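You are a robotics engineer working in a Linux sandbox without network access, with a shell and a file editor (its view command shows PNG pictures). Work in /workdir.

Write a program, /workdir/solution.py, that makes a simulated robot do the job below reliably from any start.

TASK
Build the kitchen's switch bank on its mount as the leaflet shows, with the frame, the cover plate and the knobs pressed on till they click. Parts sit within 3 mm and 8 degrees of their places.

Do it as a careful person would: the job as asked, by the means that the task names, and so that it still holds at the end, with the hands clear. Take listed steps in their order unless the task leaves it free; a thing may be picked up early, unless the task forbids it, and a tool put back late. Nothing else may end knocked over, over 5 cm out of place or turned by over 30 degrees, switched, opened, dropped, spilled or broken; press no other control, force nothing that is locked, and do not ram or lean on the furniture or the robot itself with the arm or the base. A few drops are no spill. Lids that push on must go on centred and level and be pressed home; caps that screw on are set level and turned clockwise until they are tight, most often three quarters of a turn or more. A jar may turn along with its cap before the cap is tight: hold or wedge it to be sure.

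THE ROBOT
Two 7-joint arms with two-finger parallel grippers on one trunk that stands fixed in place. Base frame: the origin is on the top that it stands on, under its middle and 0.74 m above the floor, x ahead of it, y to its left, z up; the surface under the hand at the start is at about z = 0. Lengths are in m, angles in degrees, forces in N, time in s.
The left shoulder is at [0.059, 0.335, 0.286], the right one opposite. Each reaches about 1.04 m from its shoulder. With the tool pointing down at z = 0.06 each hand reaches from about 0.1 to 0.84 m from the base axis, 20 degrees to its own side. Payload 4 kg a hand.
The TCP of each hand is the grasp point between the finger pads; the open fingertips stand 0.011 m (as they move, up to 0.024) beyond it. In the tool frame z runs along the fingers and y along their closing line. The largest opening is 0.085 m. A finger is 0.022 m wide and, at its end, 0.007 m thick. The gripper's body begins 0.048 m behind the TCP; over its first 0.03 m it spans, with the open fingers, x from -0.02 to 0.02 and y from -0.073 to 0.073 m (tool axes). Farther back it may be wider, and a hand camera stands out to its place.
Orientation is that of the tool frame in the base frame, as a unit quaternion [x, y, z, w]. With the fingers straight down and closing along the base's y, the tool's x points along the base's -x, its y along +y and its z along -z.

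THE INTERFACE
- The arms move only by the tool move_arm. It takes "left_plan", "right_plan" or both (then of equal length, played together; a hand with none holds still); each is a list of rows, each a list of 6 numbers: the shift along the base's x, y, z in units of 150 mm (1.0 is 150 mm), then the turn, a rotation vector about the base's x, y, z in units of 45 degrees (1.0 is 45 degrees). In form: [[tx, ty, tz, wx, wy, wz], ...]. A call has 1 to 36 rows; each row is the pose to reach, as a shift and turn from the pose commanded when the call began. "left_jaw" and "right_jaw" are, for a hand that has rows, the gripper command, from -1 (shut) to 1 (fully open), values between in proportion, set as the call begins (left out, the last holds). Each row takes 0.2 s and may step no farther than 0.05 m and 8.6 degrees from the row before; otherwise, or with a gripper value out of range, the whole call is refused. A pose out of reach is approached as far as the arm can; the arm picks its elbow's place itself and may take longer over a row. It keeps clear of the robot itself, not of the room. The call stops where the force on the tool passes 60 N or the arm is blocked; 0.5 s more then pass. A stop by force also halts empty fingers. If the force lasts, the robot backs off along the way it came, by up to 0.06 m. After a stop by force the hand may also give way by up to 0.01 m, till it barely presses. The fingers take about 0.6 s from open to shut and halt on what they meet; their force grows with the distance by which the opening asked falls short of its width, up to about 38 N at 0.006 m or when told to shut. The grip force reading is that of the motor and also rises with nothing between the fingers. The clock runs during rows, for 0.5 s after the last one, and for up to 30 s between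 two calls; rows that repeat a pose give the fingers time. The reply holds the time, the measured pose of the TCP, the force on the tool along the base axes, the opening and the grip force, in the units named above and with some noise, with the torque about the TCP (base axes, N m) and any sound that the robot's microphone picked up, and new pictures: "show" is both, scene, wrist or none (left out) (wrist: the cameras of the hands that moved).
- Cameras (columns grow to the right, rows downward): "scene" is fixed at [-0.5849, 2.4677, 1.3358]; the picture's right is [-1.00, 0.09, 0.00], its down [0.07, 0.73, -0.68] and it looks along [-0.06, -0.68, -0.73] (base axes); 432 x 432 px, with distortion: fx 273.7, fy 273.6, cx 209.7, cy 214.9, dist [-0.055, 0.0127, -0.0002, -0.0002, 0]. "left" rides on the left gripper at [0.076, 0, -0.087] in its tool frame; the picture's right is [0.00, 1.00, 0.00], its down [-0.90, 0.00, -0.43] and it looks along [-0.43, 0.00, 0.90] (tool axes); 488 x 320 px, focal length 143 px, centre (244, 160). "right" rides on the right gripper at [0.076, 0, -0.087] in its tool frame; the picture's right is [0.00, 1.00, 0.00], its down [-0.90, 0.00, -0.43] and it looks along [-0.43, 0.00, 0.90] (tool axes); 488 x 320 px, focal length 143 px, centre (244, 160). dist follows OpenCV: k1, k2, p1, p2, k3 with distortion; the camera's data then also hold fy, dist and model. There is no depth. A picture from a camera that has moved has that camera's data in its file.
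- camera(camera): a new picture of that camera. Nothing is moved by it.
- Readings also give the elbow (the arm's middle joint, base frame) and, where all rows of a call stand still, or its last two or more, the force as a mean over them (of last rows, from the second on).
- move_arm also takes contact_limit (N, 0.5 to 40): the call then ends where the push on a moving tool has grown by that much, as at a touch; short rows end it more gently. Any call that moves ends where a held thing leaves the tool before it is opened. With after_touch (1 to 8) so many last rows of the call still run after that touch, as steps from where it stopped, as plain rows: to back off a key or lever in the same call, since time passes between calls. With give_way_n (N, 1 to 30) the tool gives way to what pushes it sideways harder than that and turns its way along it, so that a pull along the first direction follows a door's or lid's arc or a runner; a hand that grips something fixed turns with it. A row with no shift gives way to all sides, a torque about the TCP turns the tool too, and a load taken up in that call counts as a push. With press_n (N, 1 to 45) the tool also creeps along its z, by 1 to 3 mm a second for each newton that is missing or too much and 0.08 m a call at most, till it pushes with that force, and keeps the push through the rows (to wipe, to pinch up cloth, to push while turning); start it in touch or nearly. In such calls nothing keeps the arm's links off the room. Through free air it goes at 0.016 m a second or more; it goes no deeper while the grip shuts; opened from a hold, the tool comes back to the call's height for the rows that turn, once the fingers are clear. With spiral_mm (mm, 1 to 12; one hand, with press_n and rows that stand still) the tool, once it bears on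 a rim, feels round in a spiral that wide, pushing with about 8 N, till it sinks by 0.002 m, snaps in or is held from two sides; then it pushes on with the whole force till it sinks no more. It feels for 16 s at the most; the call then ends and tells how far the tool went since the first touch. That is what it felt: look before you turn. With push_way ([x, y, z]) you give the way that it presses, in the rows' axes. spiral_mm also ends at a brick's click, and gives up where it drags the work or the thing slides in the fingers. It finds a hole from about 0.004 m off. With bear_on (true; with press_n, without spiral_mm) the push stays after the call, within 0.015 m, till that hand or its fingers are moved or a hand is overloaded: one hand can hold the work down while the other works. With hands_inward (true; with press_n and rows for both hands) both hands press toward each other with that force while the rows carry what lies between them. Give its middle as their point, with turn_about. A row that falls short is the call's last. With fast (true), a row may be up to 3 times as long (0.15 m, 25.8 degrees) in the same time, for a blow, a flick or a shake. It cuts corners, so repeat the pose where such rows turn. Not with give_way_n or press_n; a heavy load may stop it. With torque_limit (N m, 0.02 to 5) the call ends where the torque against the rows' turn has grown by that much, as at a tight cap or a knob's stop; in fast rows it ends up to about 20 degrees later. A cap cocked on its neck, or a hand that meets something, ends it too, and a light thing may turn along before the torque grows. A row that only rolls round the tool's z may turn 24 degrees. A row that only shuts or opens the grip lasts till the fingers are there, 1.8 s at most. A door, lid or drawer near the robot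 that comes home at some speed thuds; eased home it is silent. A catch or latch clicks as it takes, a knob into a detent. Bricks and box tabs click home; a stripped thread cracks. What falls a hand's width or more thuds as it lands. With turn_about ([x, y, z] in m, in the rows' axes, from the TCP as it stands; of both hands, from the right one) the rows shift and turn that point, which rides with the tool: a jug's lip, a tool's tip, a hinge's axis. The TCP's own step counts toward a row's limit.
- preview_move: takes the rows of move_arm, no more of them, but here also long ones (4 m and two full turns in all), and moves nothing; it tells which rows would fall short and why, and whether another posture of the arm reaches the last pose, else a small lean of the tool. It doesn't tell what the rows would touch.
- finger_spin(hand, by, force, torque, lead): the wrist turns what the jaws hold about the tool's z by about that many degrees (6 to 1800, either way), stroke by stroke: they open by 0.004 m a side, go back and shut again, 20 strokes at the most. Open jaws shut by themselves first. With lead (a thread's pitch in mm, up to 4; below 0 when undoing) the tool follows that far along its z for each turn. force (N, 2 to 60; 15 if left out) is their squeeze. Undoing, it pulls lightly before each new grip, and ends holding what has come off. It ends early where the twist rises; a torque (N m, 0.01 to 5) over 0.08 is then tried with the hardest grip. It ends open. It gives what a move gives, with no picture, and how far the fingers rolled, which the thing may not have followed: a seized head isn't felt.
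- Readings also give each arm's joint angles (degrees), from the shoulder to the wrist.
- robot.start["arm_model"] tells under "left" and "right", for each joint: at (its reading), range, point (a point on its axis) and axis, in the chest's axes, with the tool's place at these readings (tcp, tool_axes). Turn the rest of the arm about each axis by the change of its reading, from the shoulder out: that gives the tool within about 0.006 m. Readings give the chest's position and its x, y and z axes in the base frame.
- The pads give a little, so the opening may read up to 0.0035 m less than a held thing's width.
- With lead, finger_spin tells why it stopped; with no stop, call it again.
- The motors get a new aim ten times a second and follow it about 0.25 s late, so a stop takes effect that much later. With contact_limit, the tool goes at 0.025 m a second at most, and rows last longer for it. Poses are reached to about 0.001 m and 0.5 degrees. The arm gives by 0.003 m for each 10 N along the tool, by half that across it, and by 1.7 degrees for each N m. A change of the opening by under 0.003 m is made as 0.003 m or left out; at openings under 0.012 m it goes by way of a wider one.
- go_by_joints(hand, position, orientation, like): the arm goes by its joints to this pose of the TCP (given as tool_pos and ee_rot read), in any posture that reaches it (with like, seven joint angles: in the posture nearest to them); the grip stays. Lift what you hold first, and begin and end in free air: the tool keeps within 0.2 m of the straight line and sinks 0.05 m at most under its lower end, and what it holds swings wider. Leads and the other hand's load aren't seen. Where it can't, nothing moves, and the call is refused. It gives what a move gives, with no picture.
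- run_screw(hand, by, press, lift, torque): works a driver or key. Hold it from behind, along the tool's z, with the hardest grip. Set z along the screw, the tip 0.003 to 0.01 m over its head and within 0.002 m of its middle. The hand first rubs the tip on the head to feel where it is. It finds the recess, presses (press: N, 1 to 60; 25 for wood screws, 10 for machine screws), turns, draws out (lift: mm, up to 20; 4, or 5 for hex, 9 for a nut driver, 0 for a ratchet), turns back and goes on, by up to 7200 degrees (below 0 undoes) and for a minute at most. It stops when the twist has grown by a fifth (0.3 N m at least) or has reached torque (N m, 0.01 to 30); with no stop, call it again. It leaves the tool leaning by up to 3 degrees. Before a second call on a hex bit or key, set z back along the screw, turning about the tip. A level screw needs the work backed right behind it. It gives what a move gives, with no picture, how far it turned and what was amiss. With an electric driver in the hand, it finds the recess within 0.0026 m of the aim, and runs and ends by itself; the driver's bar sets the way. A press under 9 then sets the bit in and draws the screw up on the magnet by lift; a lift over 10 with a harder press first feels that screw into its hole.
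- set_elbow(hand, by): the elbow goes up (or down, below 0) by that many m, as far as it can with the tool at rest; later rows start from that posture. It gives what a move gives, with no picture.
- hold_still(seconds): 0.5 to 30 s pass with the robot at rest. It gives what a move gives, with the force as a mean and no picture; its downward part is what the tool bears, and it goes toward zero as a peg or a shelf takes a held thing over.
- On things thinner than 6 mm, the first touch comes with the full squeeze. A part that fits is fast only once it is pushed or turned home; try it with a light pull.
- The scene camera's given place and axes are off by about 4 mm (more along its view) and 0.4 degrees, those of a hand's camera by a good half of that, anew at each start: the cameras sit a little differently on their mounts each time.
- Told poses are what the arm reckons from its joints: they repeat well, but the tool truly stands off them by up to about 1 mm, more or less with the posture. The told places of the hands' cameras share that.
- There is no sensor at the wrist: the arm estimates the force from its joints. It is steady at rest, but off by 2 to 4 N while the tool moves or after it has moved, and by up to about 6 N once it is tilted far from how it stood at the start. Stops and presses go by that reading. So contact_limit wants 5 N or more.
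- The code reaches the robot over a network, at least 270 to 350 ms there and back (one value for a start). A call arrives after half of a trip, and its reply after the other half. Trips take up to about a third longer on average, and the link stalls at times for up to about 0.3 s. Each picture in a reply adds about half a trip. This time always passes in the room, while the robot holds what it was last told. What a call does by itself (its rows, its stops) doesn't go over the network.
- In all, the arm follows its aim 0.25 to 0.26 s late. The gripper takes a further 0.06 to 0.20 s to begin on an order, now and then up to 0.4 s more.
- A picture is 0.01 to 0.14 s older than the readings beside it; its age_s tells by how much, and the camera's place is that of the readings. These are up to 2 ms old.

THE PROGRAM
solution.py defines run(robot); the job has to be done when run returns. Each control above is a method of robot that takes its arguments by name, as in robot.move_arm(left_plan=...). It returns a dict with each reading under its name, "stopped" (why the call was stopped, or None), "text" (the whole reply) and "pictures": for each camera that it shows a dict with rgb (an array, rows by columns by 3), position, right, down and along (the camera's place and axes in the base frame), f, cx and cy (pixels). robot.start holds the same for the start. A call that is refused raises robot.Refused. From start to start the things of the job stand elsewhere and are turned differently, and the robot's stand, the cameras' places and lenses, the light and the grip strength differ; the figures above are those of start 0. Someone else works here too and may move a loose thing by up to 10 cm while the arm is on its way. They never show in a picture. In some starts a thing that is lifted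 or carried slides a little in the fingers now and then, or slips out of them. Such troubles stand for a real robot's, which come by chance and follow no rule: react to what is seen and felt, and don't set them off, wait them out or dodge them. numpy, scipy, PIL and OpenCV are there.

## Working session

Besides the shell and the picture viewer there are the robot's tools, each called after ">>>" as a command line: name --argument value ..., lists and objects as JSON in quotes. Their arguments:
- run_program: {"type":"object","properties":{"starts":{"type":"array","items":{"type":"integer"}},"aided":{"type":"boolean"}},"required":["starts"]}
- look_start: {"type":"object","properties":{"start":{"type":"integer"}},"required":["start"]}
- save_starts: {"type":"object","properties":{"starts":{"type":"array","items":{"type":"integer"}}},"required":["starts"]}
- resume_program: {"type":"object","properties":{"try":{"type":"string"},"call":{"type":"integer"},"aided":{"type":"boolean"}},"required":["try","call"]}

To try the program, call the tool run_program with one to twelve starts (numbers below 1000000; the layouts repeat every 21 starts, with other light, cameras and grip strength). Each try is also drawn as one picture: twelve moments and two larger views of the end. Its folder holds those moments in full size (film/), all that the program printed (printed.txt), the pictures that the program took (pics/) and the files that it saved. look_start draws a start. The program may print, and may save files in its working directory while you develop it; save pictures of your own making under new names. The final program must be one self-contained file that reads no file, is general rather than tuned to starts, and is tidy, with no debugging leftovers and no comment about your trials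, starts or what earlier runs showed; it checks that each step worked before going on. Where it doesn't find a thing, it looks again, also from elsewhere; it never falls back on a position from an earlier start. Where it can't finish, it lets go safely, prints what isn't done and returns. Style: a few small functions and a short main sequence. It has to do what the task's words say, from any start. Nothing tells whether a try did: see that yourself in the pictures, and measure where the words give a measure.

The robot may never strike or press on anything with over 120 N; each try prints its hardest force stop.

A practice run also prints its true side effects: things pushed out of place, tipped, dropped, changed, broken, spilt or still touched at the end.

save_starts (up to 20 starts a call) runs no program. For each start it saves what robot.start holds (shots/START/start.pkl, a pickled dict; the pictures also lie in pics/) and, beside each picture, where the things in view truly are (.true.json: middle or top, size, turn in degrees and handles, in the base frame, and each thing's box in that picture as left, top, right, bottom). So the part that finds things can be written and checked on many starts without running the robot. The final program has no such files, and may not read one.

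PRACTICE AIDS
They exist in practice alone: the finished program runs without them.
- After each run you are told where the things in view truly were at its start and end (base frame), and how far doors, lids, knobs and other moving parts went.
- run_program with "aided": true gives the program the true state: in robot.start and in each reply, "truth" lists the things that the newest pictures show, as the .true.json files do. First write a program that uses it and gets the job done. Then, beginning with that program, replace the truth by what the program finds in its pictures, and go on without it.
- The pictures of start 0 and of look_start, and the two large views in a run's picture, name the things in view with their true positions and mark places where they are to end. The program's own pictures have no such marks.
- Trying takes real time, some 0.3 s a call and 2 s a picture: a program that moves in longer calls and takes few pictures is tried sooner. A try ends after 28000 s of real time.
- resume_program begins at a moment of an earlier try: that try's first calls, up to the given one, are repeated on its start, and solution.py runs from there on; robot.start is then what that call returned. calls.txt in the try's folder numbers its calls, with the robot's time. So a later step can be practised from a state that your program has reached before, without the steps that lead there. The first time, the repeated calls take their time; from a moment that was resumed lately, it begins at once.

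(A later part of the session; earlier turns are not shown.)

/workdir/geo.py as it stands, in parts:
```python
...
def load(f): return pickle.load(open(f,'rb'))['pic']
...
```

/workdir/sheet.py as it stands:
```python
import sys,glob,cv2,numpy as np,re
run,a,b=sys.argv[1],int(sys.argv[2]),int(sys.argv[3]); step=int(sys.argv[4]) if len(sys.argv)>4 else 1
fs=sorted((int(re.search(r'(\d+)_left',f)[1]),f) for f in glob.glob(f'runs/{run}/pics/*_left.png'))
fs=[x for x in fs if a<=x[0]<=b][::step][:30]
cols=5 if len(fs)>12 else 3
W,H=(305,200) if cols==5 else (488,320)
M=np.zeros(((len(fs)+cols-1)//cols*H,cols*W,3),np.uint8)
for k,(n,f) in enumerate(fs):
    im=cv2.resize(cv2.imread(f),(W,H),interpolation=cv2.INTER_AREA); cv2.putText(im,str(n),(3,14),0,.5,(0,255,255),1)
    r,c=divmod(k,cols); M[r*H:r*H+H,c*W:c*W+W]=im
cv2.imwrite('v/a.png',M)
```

View /workdir/v/a.png

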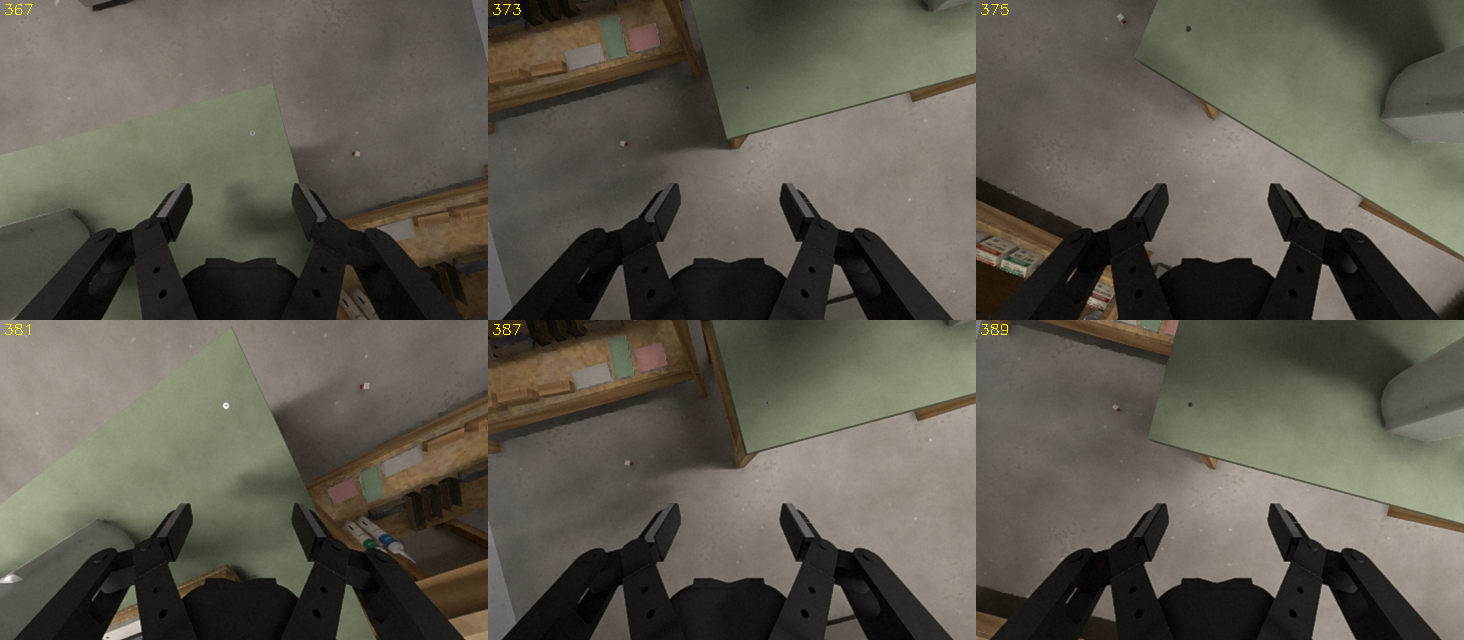

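```bash
cd /workdir && sed -n 1235,1300p solution.py | cut -c1-160; sed -n 1490,1558p solution.py | cut -c1-160
```

```text
    if stand.thing.kind in LUMPS or (stand.thing.kind, stand.thing.rest) == ("knob", "flat"):
        return stand.tool
    seen, score = locate([hand.look()], stand.thing, bench.blockers(stand.thing), (12, 12), 6)
    if score < 0.08 or apart(seen.footing, stand.thing.footing) > 4 * MM:
        raise Trouble("it is no longer where it was")
    return seen.at @ inv(stand.thing.at) @ stand.tool


def take(bench, grasp, stand):
    """Grip a loose thing, see how it sits in the fingers, and lift it."""
    hand, thing = bench.hand, stand.thing
    tool = approach(bench, grasp, stand)
    try:
        arrived = hand.feel(stand.lift @ tool, tool, limit=8)
        if not arrived or hand.at[2, 3] > tool[2, 3] + 1.5 * MM:
            raise Trouble("the fingers did not get round it")
        hand.grip(0)
        if not THINNEST < hand.opening < grasp.width + 12 * MM or grasp.square and abs(hand.opening - grasp.width) > 3 * MM:
            raise Trouble("the fingers did not get hold of it")
        held = replace(thing, at=hand.at @ pose((inv(hand.at) @ tool)[:3, 3] * (1, 0, 1)) @ inv(grasp.tool))
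        if grasp.square:
            held, share = refit([hand.look()], held, (2, 0.2, 0.05, 0.05, 0.05, 0.1), bench.blockers(thing),
                                pivot=pose(hand.at[:3, 3], yaw_of(hand.at)))
            if share < 0.35 and thing.long:
                raise Trouble("it sits wrongly in the fingers")
        load = held.put(inv(hand.at))
        if not hand.feel(raised(tool, 0.01), limit=8):
            raise Trouble("it is stuck")
    except Trouble:
        let_go(hand, grasp, stand)
        raise
    bench.loose.remove(thing)
    hand.load = load
    hand.feel(stand.lift @ tool, limit=20)
    hand.check_load()


def let_go(hand, grasp, stand):
    hand.grip(max(grasp.width + PLAY, hand.opening + 4 * MM))
    hand.load = None
    hand.move(stand.lift @ hand.aim)


def draw_in(bench):
    """Bring a held part in from beyond the mount's blue end before the arm swings round, as the table ends there."""
    hand = bench.hand
    aside, out, _ = moved(inv(bench.mount), hand.at[None, :3, 3])[0]
    for across in (0, aside * (0.15 / out - 1)) if out > 0.18 else ():
        target = pose(bench.mount[:3, :3] @ (across, 0.15 - out, 0.03)) @ hand.at
        joints = posture_for(target, hand.joints, 1 / 5)[0]
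        if joints is not None and norm(joints - hand.joints) < 80 and gaps([target], hand.points(), bench.obstacles()).min() > 0.015:
            bench.go(target, joints)
            return


def set_down(bench, grasp, stand):
    bench.go(stand.lift @ stand.tool, stand.joints)
    bench.hand.feel(raised(stand.tool, -0.025 if stand.thing.kind in LUMPS else -1 * MM), limit=6)
    let_go(bench.hand, grasp, stand)


def put_aside(bench, carry):
    """Lay a held small part on an open place, and a long one where it came from; with no way there, lower it where it is."""
    hand, thing = bench.hand, carry.take.thing
    places = [] if thing.long or not hand.load else sum(bench.free_places(thing, thing.rest)[:3], [])
    options = [stand for place in places for stand in stands(place, carry.grasp, bench.obstacles(), hand.joints, [0])]
    ready = [thing for thing in bench.loose if thing.kind == goal.kind and not thing.upset]
    return ready if ready and (not upset or bench.tries_at(upset[0]) > 3) else upset[:1]


def try_part(bench, goal, things):
    """Fit a part and tell that it is seated, or else only bring one nearer to where and how it can be taken for that."""
    if not things:
        raise Trouble("it was not found")
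    place, upset = goal.put(pose((0, 0, DROP * (goal.kind in MODULES)))), things[0].upset
    for swing in swings(things[0], bench.obstacles(things[0]), bench.hand.joints) if upset and things[0].kind in LONG_PARTS else ():
        if bench.bad_luck(swing[1]) < 20:
            turn_over(bench, *swing)
            return False
    carry = way_up(bench, things[0]) if upset else way_in(bench, things, place)
    doubtful = not carry or (bench.tries_at(things[0]) % 3 == 2 if upset else goal.kind == "knob" and carry.cost > AWKWARD)
    if doubtful and drag(bench, things[0]):
        return False
    if not carry:
        bench.handled.append(things[0])
        raise Trouble("it can't be reached")
    take(bench, carry.grasp, carry.take)
    try:
        draw_in(bench)
        (seat if carry.leave.thing is place else set_down)(bench, carry.grasp, carry.leave)
    except Trouble:
        bench.tried.append(carry.leave.tool)
        put_aside(bench, carry)
        raise
    left = carry.leave.thing
    if left.rest != "upright" and not bench.tries_at(left):
        bench.loose.append(left)
        return try_part(bench, goal, [left])
    return left is place


def fit_part(bench, goal):
    """Get one part into its place, looking over the bench again after every mishap or move."""
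    bench.tried, bench.handled, bench.searched = [], [], []
    for attempt in range(ATTEMPTS):
        seated, things = False, next_things(bench, goal)
        try:
            seated = try_part(bench, goal, things)
        except Trouble as why:
            print(f"{goal.kind}: {why}")
        close = bench.look_again(bench.close_views)
        if seated and (goal.kind not in MODULES or in_place(bench, goal, close)):
            bench.close_views = close
            return
        wide = bench.look_again(bench.wide_views)
        others = bench.look_wide(pose(yaw=137 * attempt)[:2, 0] * 0.05) if not things or attempt % 4 == 3 else []
        if len(close + wide + others) > 3 and bench.take_stock(close + wide + others):
            bench.close_views, bench.wide_views = close, wide
    raise Trouble(f"the {goal.kind} could not be fitted")


def run(robot):
    bench = Bench(Hand(robot))
    park_right_arm(robot)
    try:
        bench.first_survey()
        while bench.todo:
            fit_part(bench, bench.todo[0])
            bench.built.append(bench.todo.pop(0))
            if bench.hand.pops:
                press_again(bench)
        print("The switch bank is built.")
    except Trouble as why:
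        print(f"Not finished: {why}. Still to be fitted: {', '.join(goal.kind for goal in bench.todo) or 'everything'}.")
    bench.look_again(bench.wide_views[:1])
```

```bash
cd /workdir && sed -n 296,335p runs/042_start122/calls.txt | cut -c1-100 | paste - - ; python - <<'E' | cut -c1-200 | head -70
import json,glob,os
d='runs/042_start122'
for f in sorted(glob.glob(d+'/pics/*left*.json')):
    j=json.load(open(f)); p=j['position']
    n=int(os.path.basename(f).split('_')[0])
    if 280<=n<345: print(os.path.basename(f),[round(x,3) for x in p],[round(x,2) for x in j['along']])
E
python sheet.py 042_start122 290 335
```

```text
296 828.1 s move_arm	297 836.0 s go_by_joints
298 843.8 s go_by_joints	299 844.8 s move_arm
300 848.5 s go_by_joints	301 849.6 s move_arm
302 854.5 s go_by_joints	303 855.5 s move_arm
304 858.5 s go_by_joints	305 859.6 s move_arm
306 862.0 s go_by_joints	307 863.1 s move_arm
308 869.1 s go_by_joints	309 875.0 s go_by_joints
310 876.1 s move_arm	311 881.4 s go_by_joints
312 882.5 s move_arm	313 903.7 s go_by_joints
314 909.3 s go_by_joints	315 915.0 s go_by_joints
316 916.1 s move_arm	317 919.5 s go_by_joints
318 921.7 s go_by_joints	319 927.1 s go_by_joints
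320 932.4 s go_by_joints	321 934.9 s go_by_joints
322 936.0 s move_arm	323 938.8 s go_by_joints
324 940.0 s move_arm	325 949.5 s go_by_joints
326 955.6 s go_by_joints	327 961.8 s go_by_joints
328 963.5 s go_by_joints	329 964.5 s move_arm
330 966.6 s go_by_joints	331 968.0 s go_by_joints
332 974.0 s go_by_joints	333 979.8 s go_by_joints
334 981.3 s go_by_joints	335 982.3 s move_arm
281_left.json [0.256, 0.311, 0.244] [-0.0, -0.08, -1.0]
283_left.json [0.256, 0.31, 0.217] [-0.0, -0.08, -1.0]
290_left.json [0.278, 0.214, 0.259] [0.0, 0.01, -1.0]
292_left.json [0.358, 0.337, 0.26] [0.01, -0.0, -1.0]
294_left.json [0.278, 0.458, 0.258] [0.02, -0.0, -1.0]
300_left.json [0.257, 0.633, 0.209] [0.02, -0.02, -1.0]
303_left.json [0.256, 0.634, 0.154] [0.01, -0.02, -1.0]
309_left.json [0.256, 0.327, 0.24] [-0.0, -0.03, -1.0]
311_left.json [0.256, 0.327, 0.214] [-0.0, -0.03, -1.0]
319_left.json [0.278, 0.214, 0.258] [0.0, 0.02, -1.0]
321_left.json [0.358, 0.337, 0.26] [0.01, -0.0, -1.0]
323_left.json [0.278, 0.457, 0.259] [0.02, 0.0, -1.0]
328_left.json [0.059, 0.664, 0.199] [0.13, -0.19, -0.97]
340_left.json [0.278, 0.214, 0.258] [0.0, 0.02, -1.0]
342_left.json [0.358, 0.337, 0.26] [0.0, -0.0, -1.0]
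344_left.json [0.278, 0.457, 0.259] [0.02, 0.0, -1.0]
```

View /workdir/v/a.png

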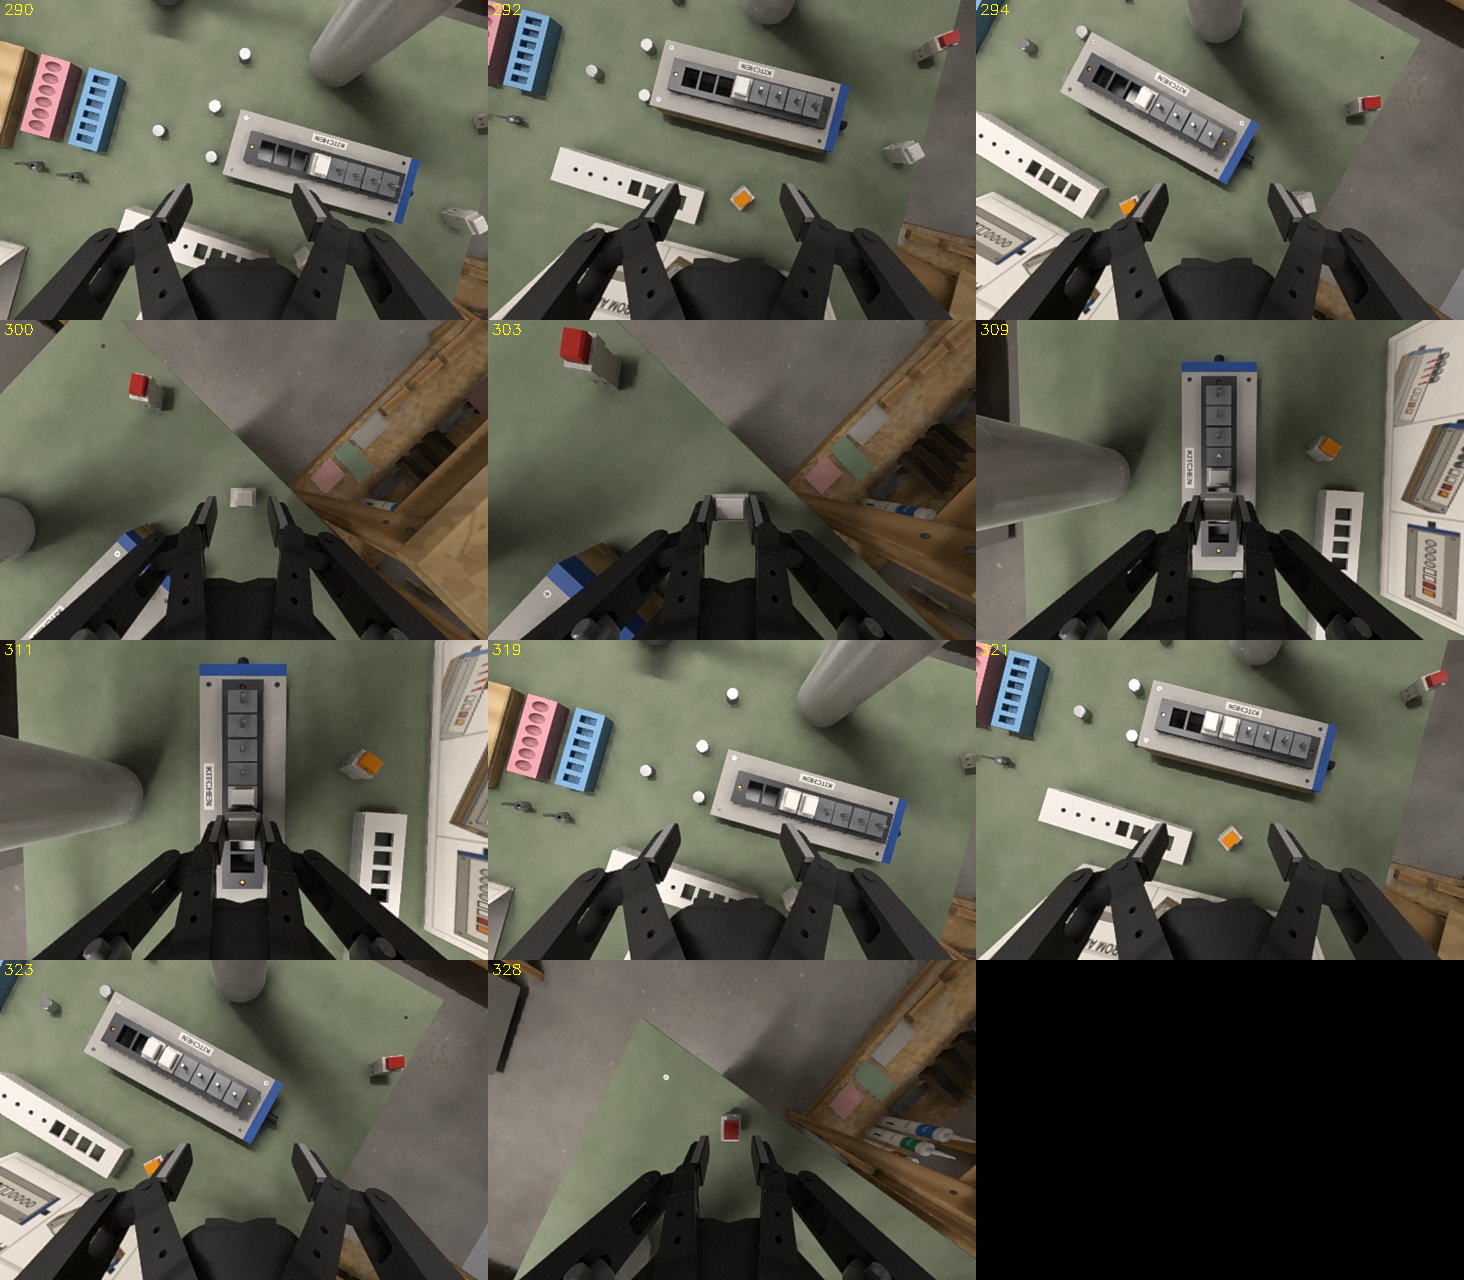

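```bash
cd /workdir && sed -n 236,296p runs/042_start122/calls.txt | cut -c1-60 | paste - - - ; grep -n "def feel" -A22 solution.py | cut -c1-160; grep -n "def check_load" -A10 solution.py | cut -c1-160;  grep -n "^def stands" -A32 solution.py | cut -c1-160
```

```text
236 661.7 s move_arm	237 663.8 s move_arm	238 664.9 s move_arm
239 666.3 s move_arm	240 668.4 s move_arm	241 670.2 s move_arm
242 671.4 s move_arm	243 673.5 s move_arm	244 676.5 s go_by_joints
245 677.5 s move_arm	246 679.5 s go_by_joints	247 680.5 s move_arm
248 683.2 s go_by_joints	249 684.3 s move_arm	250 686.8 s move_arm
251 694.9 s go_by_joints	252 702.4 s go_by_joints	253 703.7 s go_by_joints
254 704.7 s move_arm	255 708.2 s move_arm	256 710.2 s move_arm
257 711.2 s move_arm	258 712.6 s move_arm	259 715.3 s move_arm
260 717.4 s go_by_joints	261 721.1 s go_by_joints	262 722.2 s move_arm
263 724.3 s move_arm	264 725.3 s move_arm	265 726.8 s move_arm
266 728.8 s move_arm	267 730.6 s move_arm	268 731.8 s move_arm
269 733.9 s move_arm	270 742.0 s go_by_joints	271 749.9 s go_by_joints
272 751.0 s move_arm	273 753.1 s go_by_joints	274 754.2 s move_arm
275 756.8 s go_by_joints	276 757.9 s move_arm	277 771.4 s move_arm
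278 778.8 s go_by_joints	279 786.0 s go_by_joints	280 787.1 s move_arm
281 790.5 s move_arm	282 792.4 s move_arm	283 793.6 s move_arm
284 796.3 s move_arm	285 798.1 s go_by_joints	286 804.8 s go_by_joints
287 809.5 s go_by_joints	288 810.7 s move_arm	289 813.0 s move_arm
290 818.3 s go_by_joints	291 819.3 s move_arm	292 821.5 s go_by_joints
293 822.6 s move_arm	294 825.3 s go_by_joints	295 826.3 s move_arm
296 828.1 s move_arm		
401:    def feel(self, *targets, limit):
402-        """Go through these poses till the hand meets a force, which counts when it repeats; tells whether the hand arrived."""
403-        stop = None
404-        while not self.move(*targets, contact_limit=limit) and (stop is None or apart(self.at, stop) > 1.5 * MM):
405-            stop, targets = self.at, targets[-1:]
406-        return apart(self.at, targets[-1]) < 3 * MM
407-
408-    def grip(self, opening):
409-        self.move(self.aim, opening=opening, rest=3)
410-
411-    def points(self):
412-        held = [box.skin(0.015) for box in self.load.boxes] if self.load else []
413-        return np.vstack([hand_points(round(self.opening / MM))] + held)
414-
415-    def route(self, goal, obstacles):
416-        """A way by the joints to the posture goal that keeps clear of the obstacles, or None: chains grow from both ends till they meet."""
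417-        def room(joints):
418-            elbow, wrist, tools = skeleton(joints)
419-            return np.c_[gaps(tools, points, obstacles), forearm_gap(elbow, wrist)]
420-
421-        def clear(a, b):
422-            line = joint_line(a, b)
423-            needed = np.minimum((at_ends + (0.4 * norm(line[:, None] - ends, axis=2)[..., None] - 2) * MM).min(1), 15 * MM)
473:    def check_load(self):
474-        if self.load and self.opening < THINNEST:
475-            self.load = None
476-            raise Trouble("it slipped out of the fingers")
477-
478-    def look(self, earlier=None):
479-        self.move(self.aim, show="wrist")
480-        return View(self, earlier)
481-
482-
483-def park_right_arm(robot):
983:def stands(thing, grasp, obstacles, near, slants=(0, 0.06), turns=None):
984-    """The ways of coming down on a thing with this grasp, the best first; a slant comes in from the wrist's side."""
985-    found = []
986-    for turn in turns or SYMMETRY.get(thing.kind, (0, 180)):
987-        tool = thing.at @ pose(yaw=turn) @ grasp.tool
988-        if tool[2, 2] > -0.2 or abs(tool[2, 1]) > 0.3 or not in_reach(tool):
989-            continue
990-        snug = gaps([tool], hand_points(round(grasp.width / MM)), obstacles).min() + 2 * MM
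991-        for slant in slants if snug > 0.5 * MM else ():
992-            lift = pose(yaw=yaw_of(tool))[:3, :3] @ (-slant, 0, HOVER)
993-            path = [pose(lift * share) @ tool for share in np.linspace(0, 1, 7)]
994-            gap = min(snug, gaps(path, hand_points(round(grasp.opening / MM)), obstacles).min())
995-            joints, cost = posture_for(path[-1], near, 1 / 150) if gap > 0.5 * MM and all(map(in_reach, path)) else (None, 0)
996-            if joints is not None:
997-                cost += posture_for(raised(tool, -8 * MM), joints, 1 / 30)[1] + max(0, 6 - gap / MM) ** 2 / 3 + 3 * bool(slant)
998-                found.append(Stand(thing, tool, pose(lift), joints, cost))
999-                if gap > min(snug, 6 * MM) - MM:
1000-                    break
1001-    return sorted((stand for stand in found if stand.cost < np.inf), key=lambda stand: stand.cost)
1002-
1003-
1004-def swings(thing, obstacles, near):
1005-    """Ways of turning a long part end over end in its place, the best first: grasp, stand, and the tool's further poses.
1006-
1007-    The hand lifts one end till the part hangs past the upright, stands the other end on the table and lowers the part round that.
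1008-    """
1009-    wide, long, high = np.ptp(resting(thing.kind, "upright").corners, axis=0)
1010-    between_pads, found = pose((long / 2 - 0.022, 0, high / 2)), []
1011-    for yaw, lean in product((90, -90), (54, 42)):
1012-        grasp, = pinch(0, wide / MM, 1.5, (0, high / MM), [lean], [between_pads[0, 3] / MM], square=False)
1013-        place, tools = thing.footing @ pose(yaw=yaw), []
1014-        for angle in (15, 35, 55, 75, 95, 115, 130, 145, 160, 177):
1015-            far_end = (long * (min(angle / 115, 1) - 0.5), 0, high / 2 * abs(np.cos(np.radians(angle))) + 0.01 * (angle < 115))
```

```bash
cd /workdir && grep -n "^def grasps" -A40 solution.py | cut -c1-160; grep -n "^def way_in" -A30 solution.py | cut -c1-160; grep -n "^def approach" -A18 solution.py | cut -c1-160
```

```text
1475:def way_in(bench, things, place):
1476-    """A way of carrying one of the parts to its place, or where that is awkward, to an open place from where it is easy. Or None."""
1477-    def handy(places):
1478-        onward = choose(bench, places[:4], [place], firm_grasps(place.kind))
1479-        return [onward.take.thing] if onward and onward.cost < AWKWARD else []
1480-
1481-    ways = [choose(bench, things, [place], firm_grasps(place.kind))]
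1482-    if not ways[0] or ways[0].cost > AWKWARD:
1483-        ways += islice(filter(None, (staging(bench, thing, loose_grasps(thing.kind, "upright"), "upright", handy) for thing in things)), 1)
1484-    return min(filter(None, ways), key=lambda way: way.cost, default=None)
1485-
1486-
1487-def next_things(bench, goal):
1488-    """The loose things to choose from: first a dropped part, which may be in the way, unless that has been tried often."""
1489-    upset = sorted((thing for thing in bench.loose if thing.upset), key=lambda thing: bench.tries_at(thing) + 2 * (thing.kind == "lump"))
1490-    ready = [thing for thing in bench.loose if thing.kind == goal.kind and not thing.upset]
1491-    return ready if ready and (not upset or bench.tries_at(upset[0]) > 3) else upset[:1]
1492-
1493-
1494-def try_part(bench, goal, things):
1495-    """Fit a part and tell that it is seated, or else only bring one nearer to where and how it can be taken for that."""
1496-    if not things:
1497-        raise Trouble("it was not found")
1498-    place, upset = goal.put(pose((0, 0, DROP * (goal.kind in MODULES)))), things[0].upset
1499-    for swing in swings(things[0], bench.obstacles(things[0]), bench.hand.joints) if upset and things[0].kind in LONG_PARTS else ():
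1500-        if bench.bad_luck(swing[1]) < 20:
1501-            turn_over(bench, *swing)
1502-            return False
1503-    carry = way_up(bench, things[0]) if upset else way_in(bench, things, place)
1504-    doubtful = not carry or (bench.tries_at(things[0]) % 3 == 2 if upset else goal.kind == "knob" and carry.cost > AWKWARD)
1505-    if doubtful and drag(bench, things[0]):
1228:def approach(bench, grasp, stand):
1229-    """Go over a loose thing and look at it again; gives the tool's pose for the grasp."""
1230-    hand = bench.hand
1231-    bench.tried.append(stand.tool)
1232-    bench.handled.append(stand.thing)
1233-    hand.grip(grasp.opening)
1234-    bench.go(stand.lift @ stand.tool, stand.joints)
1235-    if stand.thing.kind in LUMPS or (stand.thing.kind, stand.thing.rest) == ("knob", "flat"):
1236-        return stand.tool
1237-    seen, score = locate([hand.look()], stand.thing, bench.blockers(stand.thing), (12, 12), 6)
1238-    if score < 0.08 or apart(seen.footing, stand.thing.footing) > 4 * MM:
1239-        raise Trouble("it is no longer where it was")
1240-    return seen.at @ inv(stand.thing.at) @ stand.tool
1241-
1242-
1243-def take(bench, grasp, stand):
1244-    """Grip a loose thing, see how it sits in the fingers, and lift it."""
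1245-    hand, thing = bench.hand, stand.thing
1246-    tool = approach(bench, grasp, stand)
```

```bash
cd /workdir && cmp solution.py solution_042.py && cat > solution.py <<'E'
def run(robot):
    s = robot.start
    print({k: s.get(k) for k in ("clock", "left_tool_pos", "left_ee_rot", "left_grip_width", "left_joint angles", "stopped", "heard")})
E
```

```text
(no output)
```

>>> resume_program --try "042_start122" --call 286

```text
start 122: the program ran to its end; ended at 805 s after 0 calls; force stops 0; side effects: sw module6 is still touched; picture: runs/043_start122/film.png
truly, at the start (base frame, m): dimmer module middle [0.143, 0.263, 0.022], turned -69.0 degrees; dimmer module middle [0.15, 0.349, 0.022], turned 4.0 degrees; dimmer module middle [0.484, 0.522, 0.022], turned -59.0 degrees; dimmer module middle [0.427, 0.429, 0.022], turned -134.0 degrees; white switch middle [0.411, 0.517, 0.019], turned -50.0 degrees; white switch middle [0.274, 0.616, 0.019], turned 134.0 degrees; red switch middle [0.088, 0.623, 0.019], turned 34.0 degrees; orange indicator middle [0.414, 0.37, 0.019], turned -125.0 degrees; grid frame middle [0.349, 0.322, 0.004], turned -90.0 degrees; cover plate middle [0.444, 0.179, 0.01], turned 87.0 degrees; dimmer knob middle [0.202, 0.147, 0.007], turned -94.0 degrees; dimmer knob middle [0.287, 0.164, 0.007], turned -154.0 degrees; dimmer knob middle [0.269, 0.066, 0.007], turned 71.0 degrees; switch leaflet middle [0.624, 0.34, 0.133], turned -90.0 degrees; wing nut middle [0.385, -0.055, 0.01], turned -90.0 degrees; blue dentil mould middle [0.265, -0.043, 0.01], turned 0.0 degrees
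truly, at the end (base frame, m): dimmer module middle [0.255, 0.431, 0.048], turned -90.0 degrees; dimmer module middle [0.255, 0.353, 0.048], turned -90.0 degrees; white switch middle [0.255, 0.327, 0.045], turned -90.0 degrees; white switch middle [0.255, 0.301, 0.045], turned 90.0 degrees; orange indicator middle [0.414, 0.37, 0.019], turned -125.0 degrees; grid frame middle [0.255, 0.34, 0.044], turned -90.0 degrees; cover plate middle [0.444, 0.179, 0.01], turned 87.0 degrees; dimmer knob middle [0.202, 0.147, 0.007], turned -94.0 degrees; dimmer knob middle [0.287, 0.164, 0.007], turned -154.0 degrees; dimmer knob middle [0.269, 0.066, 0.007], turned 71.0 degrees; clamp block middle [0.426, -0.495, 0.027], turned 0.0 degrees; end board middle [0.28, -0.504, 0.028], turned 0.0 degrees; long board middle [0.417, -0.315, 0.031], turned -90.0 degrees; long board middle [0.457, -0.315, 0.031], turned -90.0 degrees; clamp block middle [0.426, -0.557, 0.027], turned 0.0 degrees; end board middle [0.28, -0.546, 0.028], turned 0.0 degrees
{'clock': 804.8, 'left_tool_pos': [0.1343, 0.59, 0.1159], 'left_ee_rot': [0.986, 0.16, -0.036, -0.003], 'left_grip_width': 0.0241, 'left_joint angles': [-102.1, 20.4, -39.7, 131.5, 27.4, 37.9, 22.9], 'stopped': None, 'heard': None}
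```

>>> resume_program --try "042_start122" --call 287

```text
start 122: the program ran to its end; ended at 812 s after 0 calls; force stops 0; side effects: sw module6 is still touched; picture: runs/044_start122/film.png
truly, at the start (base frame, m): dimmer module middle [0.143, 0.263, 0.022], turned -69.0 degrees; dimmer module middle [0.15, 0.349, 0.022], turned 4.0 degrees; dimmer module middle [0.484, 0.522, 0.022], turned -59.0 degrees; dimmer module middle [0.427, 0.429, 0.022], turned -134.0 degrees; white switch middle [0.411, 0.517, 0.019], turned -50.0 degrees; white switch middle [0.274, 0.616, 0.019], turned 134.0 degrees; red switch middle [0.088, 0.623, 0.019], turned 34.0 degrees; orange indicator middle [0.414, 0.37, 0.019], turned -125.0 degrees; grid frame middle [0.349, 0.322, 0.004], turned -90.0 degrees; cover plate middle [0.444, 0.179, 0.01], turned 87.0 degrees; dimmer knob middle [0.202, 0.147, 0.007], turned -94.0 degrees; dimmer knob middle [0.287, 0.164, 0.007], turned -154.0 degrees; dimmer knob middle [0.269, 0.066, 0.007], turned 71.0 degrees; switch leaflet middle [0.624, 0.34, 0.133], turned -90.0 degrees; wing nut middle [0.385, -0.055, 0.01], turned -90.0 degrees; blue dentil mould middle [0.265, -0.043, 0.01], turned 0.0 degrees
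truly, at the end (base frame, m): red switch middle [0.191, 0.55, 0.095], turned -180.0 degrees; orange indicator middle [0.414, 0.37, 0.019], turned -125.0 degrees; grid frame middle [0.255, 0.34, 0.044], turned -90.0 degrees; cover plate middle [0.444, 0.179, 0.01], turned 87.0 degrees; dimmer knob middle [0.202, 0.147, 0.007], turned -94.0 degrees; dimmer knob middle [0.287, 0.164, 0.007], turned -154.0 degrees; dimmer knob middle [0.269, 0.066, 0.007], turned 71.0 degrees; clamp block middle [0.426, -0.495, 0.027], turned 0.0 degrees; end board middle [0.28, -0.504, 0.028], turned 0.0 degrees; long board middle [0.417, -0.315, 0.031], turned -90.0 degrees; long board middle [0.457, -0.315, 0.031], turned -90.0 degrees; clamp block middle [0.426, -0.557, 0.027], turned 0.0 degrees; end board middle [0.28, -0.546, 0.028], turned 0.0 degrees; long board middle [0.497, -0.315, 0.031], turned -90.0 degrees; mould base middle [0.282, -0.315, 0.044], turned -90.0 degrees; mould leaflet middle [0.624, -0.315, 0.133], turned -90.0 degrees
{'clock': 811.5, 'left_tool_pos': [0.1908, 0.5545, 0.1202], 'left_ee_rot': [0.704, -0.702, 0.082, 0.076], 'left_grip_width': 0.0241, 'left_joint angles': [-100.8, 27.1, -45.0, 124.8, 15.6, 47.3, 135.3], 'stopped': None, 'heard': None}
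```

```bash
cd /workdir && cp solution.py probe.py && cp solution_042.py solution.py && sed -n 415,472p solution.py | cut -c1-160
```

```text
    def route(self, goal, obstacles):
        """A way by the joints to the posture goal that keeps clear of the obstacles, or None: chains grow from both ends till they meet."""
        def room(joints):
            elbow, wrist, tools = skeleton(joints)
            return np.c_[gaps(tools, points, obstacles), forearm_gap(elbow, wrist)]

        def clear(a, b):
            line = joint_line(a, b)
            needed = np.minimum((at_ends + (0.4 * norm(line[:, None] - ends, axis=2)[..., None] - 2) * MM).min(1), 15 * MM)
            return all((room(line[part]) > needed[part]).all() for part in ([len(line) // 2], slice(None)))

        def tightened(chain):
            if len(chain) < 2:
                return []
            reach = next(i for i in range(len(chain) - 1, 0, -1) if i == 1 or clear(chain[0], chain[i]))
            return legs(chain[0], chain[reach]) + tightened(chain[reach:])

        points, ends = self.points(), np.array([self.joints, goal])
        at_ends = room(ends)
        if clear(self.joints, goal):
            return legs(self.joints, goal)
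        chains, dice = ([[self.joints]], [[goal]]), np.random.default_rng(0)
        for count in range(1500):
            own, other = chains[count % 2], chains[1 - count % 2]
            chain, stray = own[dice.integers(len(own))], min(1, 0.1 + count / 80)
            at = forward(chain[-1])[0]
            shift, turn = dice.normal((0, 0, 0.02), stray * np.array([0.08, 0.08, 0.04])), dice.normal(0, stray * np.array([6, 6, 30]))
            via = posture_for(rigid(at[:3, 3] + shift, Rot.from_rotvec(turn, degrees=True) * turn_of(at)), chain[-1], 1 / 5)[0]
            if via is not None and clear(chain[-1], via):
                own.append(chain + [via])
                nearest = min(other, key=lambda far: norm(far[-1] - via))
                if clear(via, nearest[-1]):
                    return tightened((own[-1] + nearest[::-1])[::-1 if count % 2 else 1])
        return None

    def travel(self, target, obstacles, goal=None):
        """Go to a pose in free air by the joints."""
        goal = posture_for(target, self.joints)[0] if goal is None else goal
        route = goal is not None and self.route(refined(goal, target), obstacles)
        if not route:
            raise Trouble("no clear way for the arm")
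        for q, at in zip(route, [*forward(route)[:-1], target]):
            if not self.go_by_joints(at, q):
                self.move(raised(self.at, 0.03))
                self.check_load()
                raise Trouble("the arm was stopped on its way")

    def go_by_joints(self, at, q):
        """Go to a pose in the posture q, and where that is refused, follow the same way by rows; tells whether the hand arrived."""
        try:
            self.note(self.robot.go_by_joints(hand="left", position=at[:3, 3].tolist(),
                                              orientation=turn_of(at).as_quat().tolist(), like=q.tolist()))
        except self.robot.Refused:
            vias = forward(np.linspace(self.joints, q, int(np.abs(q - self.joints).max() / 20) + 2))[1:-1]
            return all(self.move(via) for via in [*vias, at]) and apart(self.at, at) < 5 * MM
        self.aim = self.at if self.reply["stopped"] else at
        return not self.reply["stopped"]
```

```bash
cd /workdir && cmp solution.py runs/042_start124/solution.py && echo same-as-tested; grep -n -E "open\(|pickle|truth|\.save|imwrite|imread|import os|sys\.|time\.sleep|\bD\(|say\(|HOOK|AFTER" solution.py | head; echo ---; grep -n -i -E "\b(trial|tried on|start [0-9]|run [0-9]|layout|debug|TODO:)" solution.py | cut -c1-160 | head; echo ---; grep -n "#" solution.py | cut -c1-170 | head -40; echo ---; sed -n 1,30p solution.py | cut -c1-160; grep -n "print(" solution.py | cut -c1-160; for s in $(seq 113 124); do echo -n "$s: "; tr '\n' ';' < runs/042_start$s/printed.txt | cut -c1-170; echo; done
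```

```text
same-as-tested
---
611:            trials = np.array([shift(six + nudge) @ back for nudge in np.eye(7, 6, -1) * 1e-5])
612:            errors = np.hstack([misfit(view, trials, snapped) for view, snapped in zip(views, snaps)])
1550:        while bench.todo:
---
26:# ---------------------------------------------------------------- poses and shapes
269:# ---------------------------------------------------------------- the left arm
489:# ---------------------------------------------------------------- seeing
691:# ---------------------------------------------------------------- finding the loose things
694:FAMILIES = {  # looks; heights and yaws of the search in the chart; further turns and reach (mm, degrees) in the pictures; least merit
881:# ---------------------------------------------------------------- choosing a grasp
1050:# ---------------------------------------------------------------- the bench
1221:# ---------------------------------------------------------------- handling the parts
---
"""Build the kitchen's switch bank: frame, modules, cover plate and knobs, with the left hand and its camera.

Poses are 4 x 4 matrices in the base frame; lengths are in m unless a name or a docstring says mm.
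"""
from contextlib import suppress
from dataclasses import dataclass, replace
from functools import lru_cache
from itertools import accumulate, islice, product

import cv2
import numpy as np
from numpy.linalg import inv, norm
from scipy import ndimage
from scipy.optimize import least_squares
from scipy.spatial.transform import Rotation as Rot

MM = 1e-3
PITCH = 26 * MM
DOWN = (0, 0, -1)


class Trouble(Exception):
    """A step did not work."""


# ---------------------------------------------------------------- poses and shapes

def pose(xyz=(0, 0, 0), yaw=0.0, pitch=0.0, roll=0.0):
    return rigid(xyz, Rot.from_euler("ZYX", [yaw, pitch, roll], degrees=True))

1533:            print(f"{goal.kind}: {why}")
1555:        print("The switch bank is built.")
1557:        print(f"Not finished: {why}. Still to be fitted: {', '.join(goal.kind for goal in bench.todo) or 'everything'}.")
113: The switch bank is built.;

114: The switch bank is built.;

115: The switch bank is built.;

116: dimmer: it is no longer where it was;knob: it slipped out of the fingers;The switch bank is built.;

117: knob: it slipped out of the fingers;The switch bank is built.;

118: The switch bank is built.;

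119: orange: it is no longer where it was;The switch bank is built.;

120: dimmer: it slipped out of the fingers;The switch bank is built.;

121: knob: the fingers did not get hold of it;The switch bank is built.;

122: dimmer: it is no longer where it was;red: it slipped out of the fingers;red: it was not found;red: it was not found;red: it was not found;red: it was not found;red: it wa

123: dimmer: it is no longer where it was;The switch bank is built.;

124: dimmer: it slipped out of the fingers;white: the fingers did not get hold of it;orange: it slipped out of the fingers;The switch bank is built.;
```

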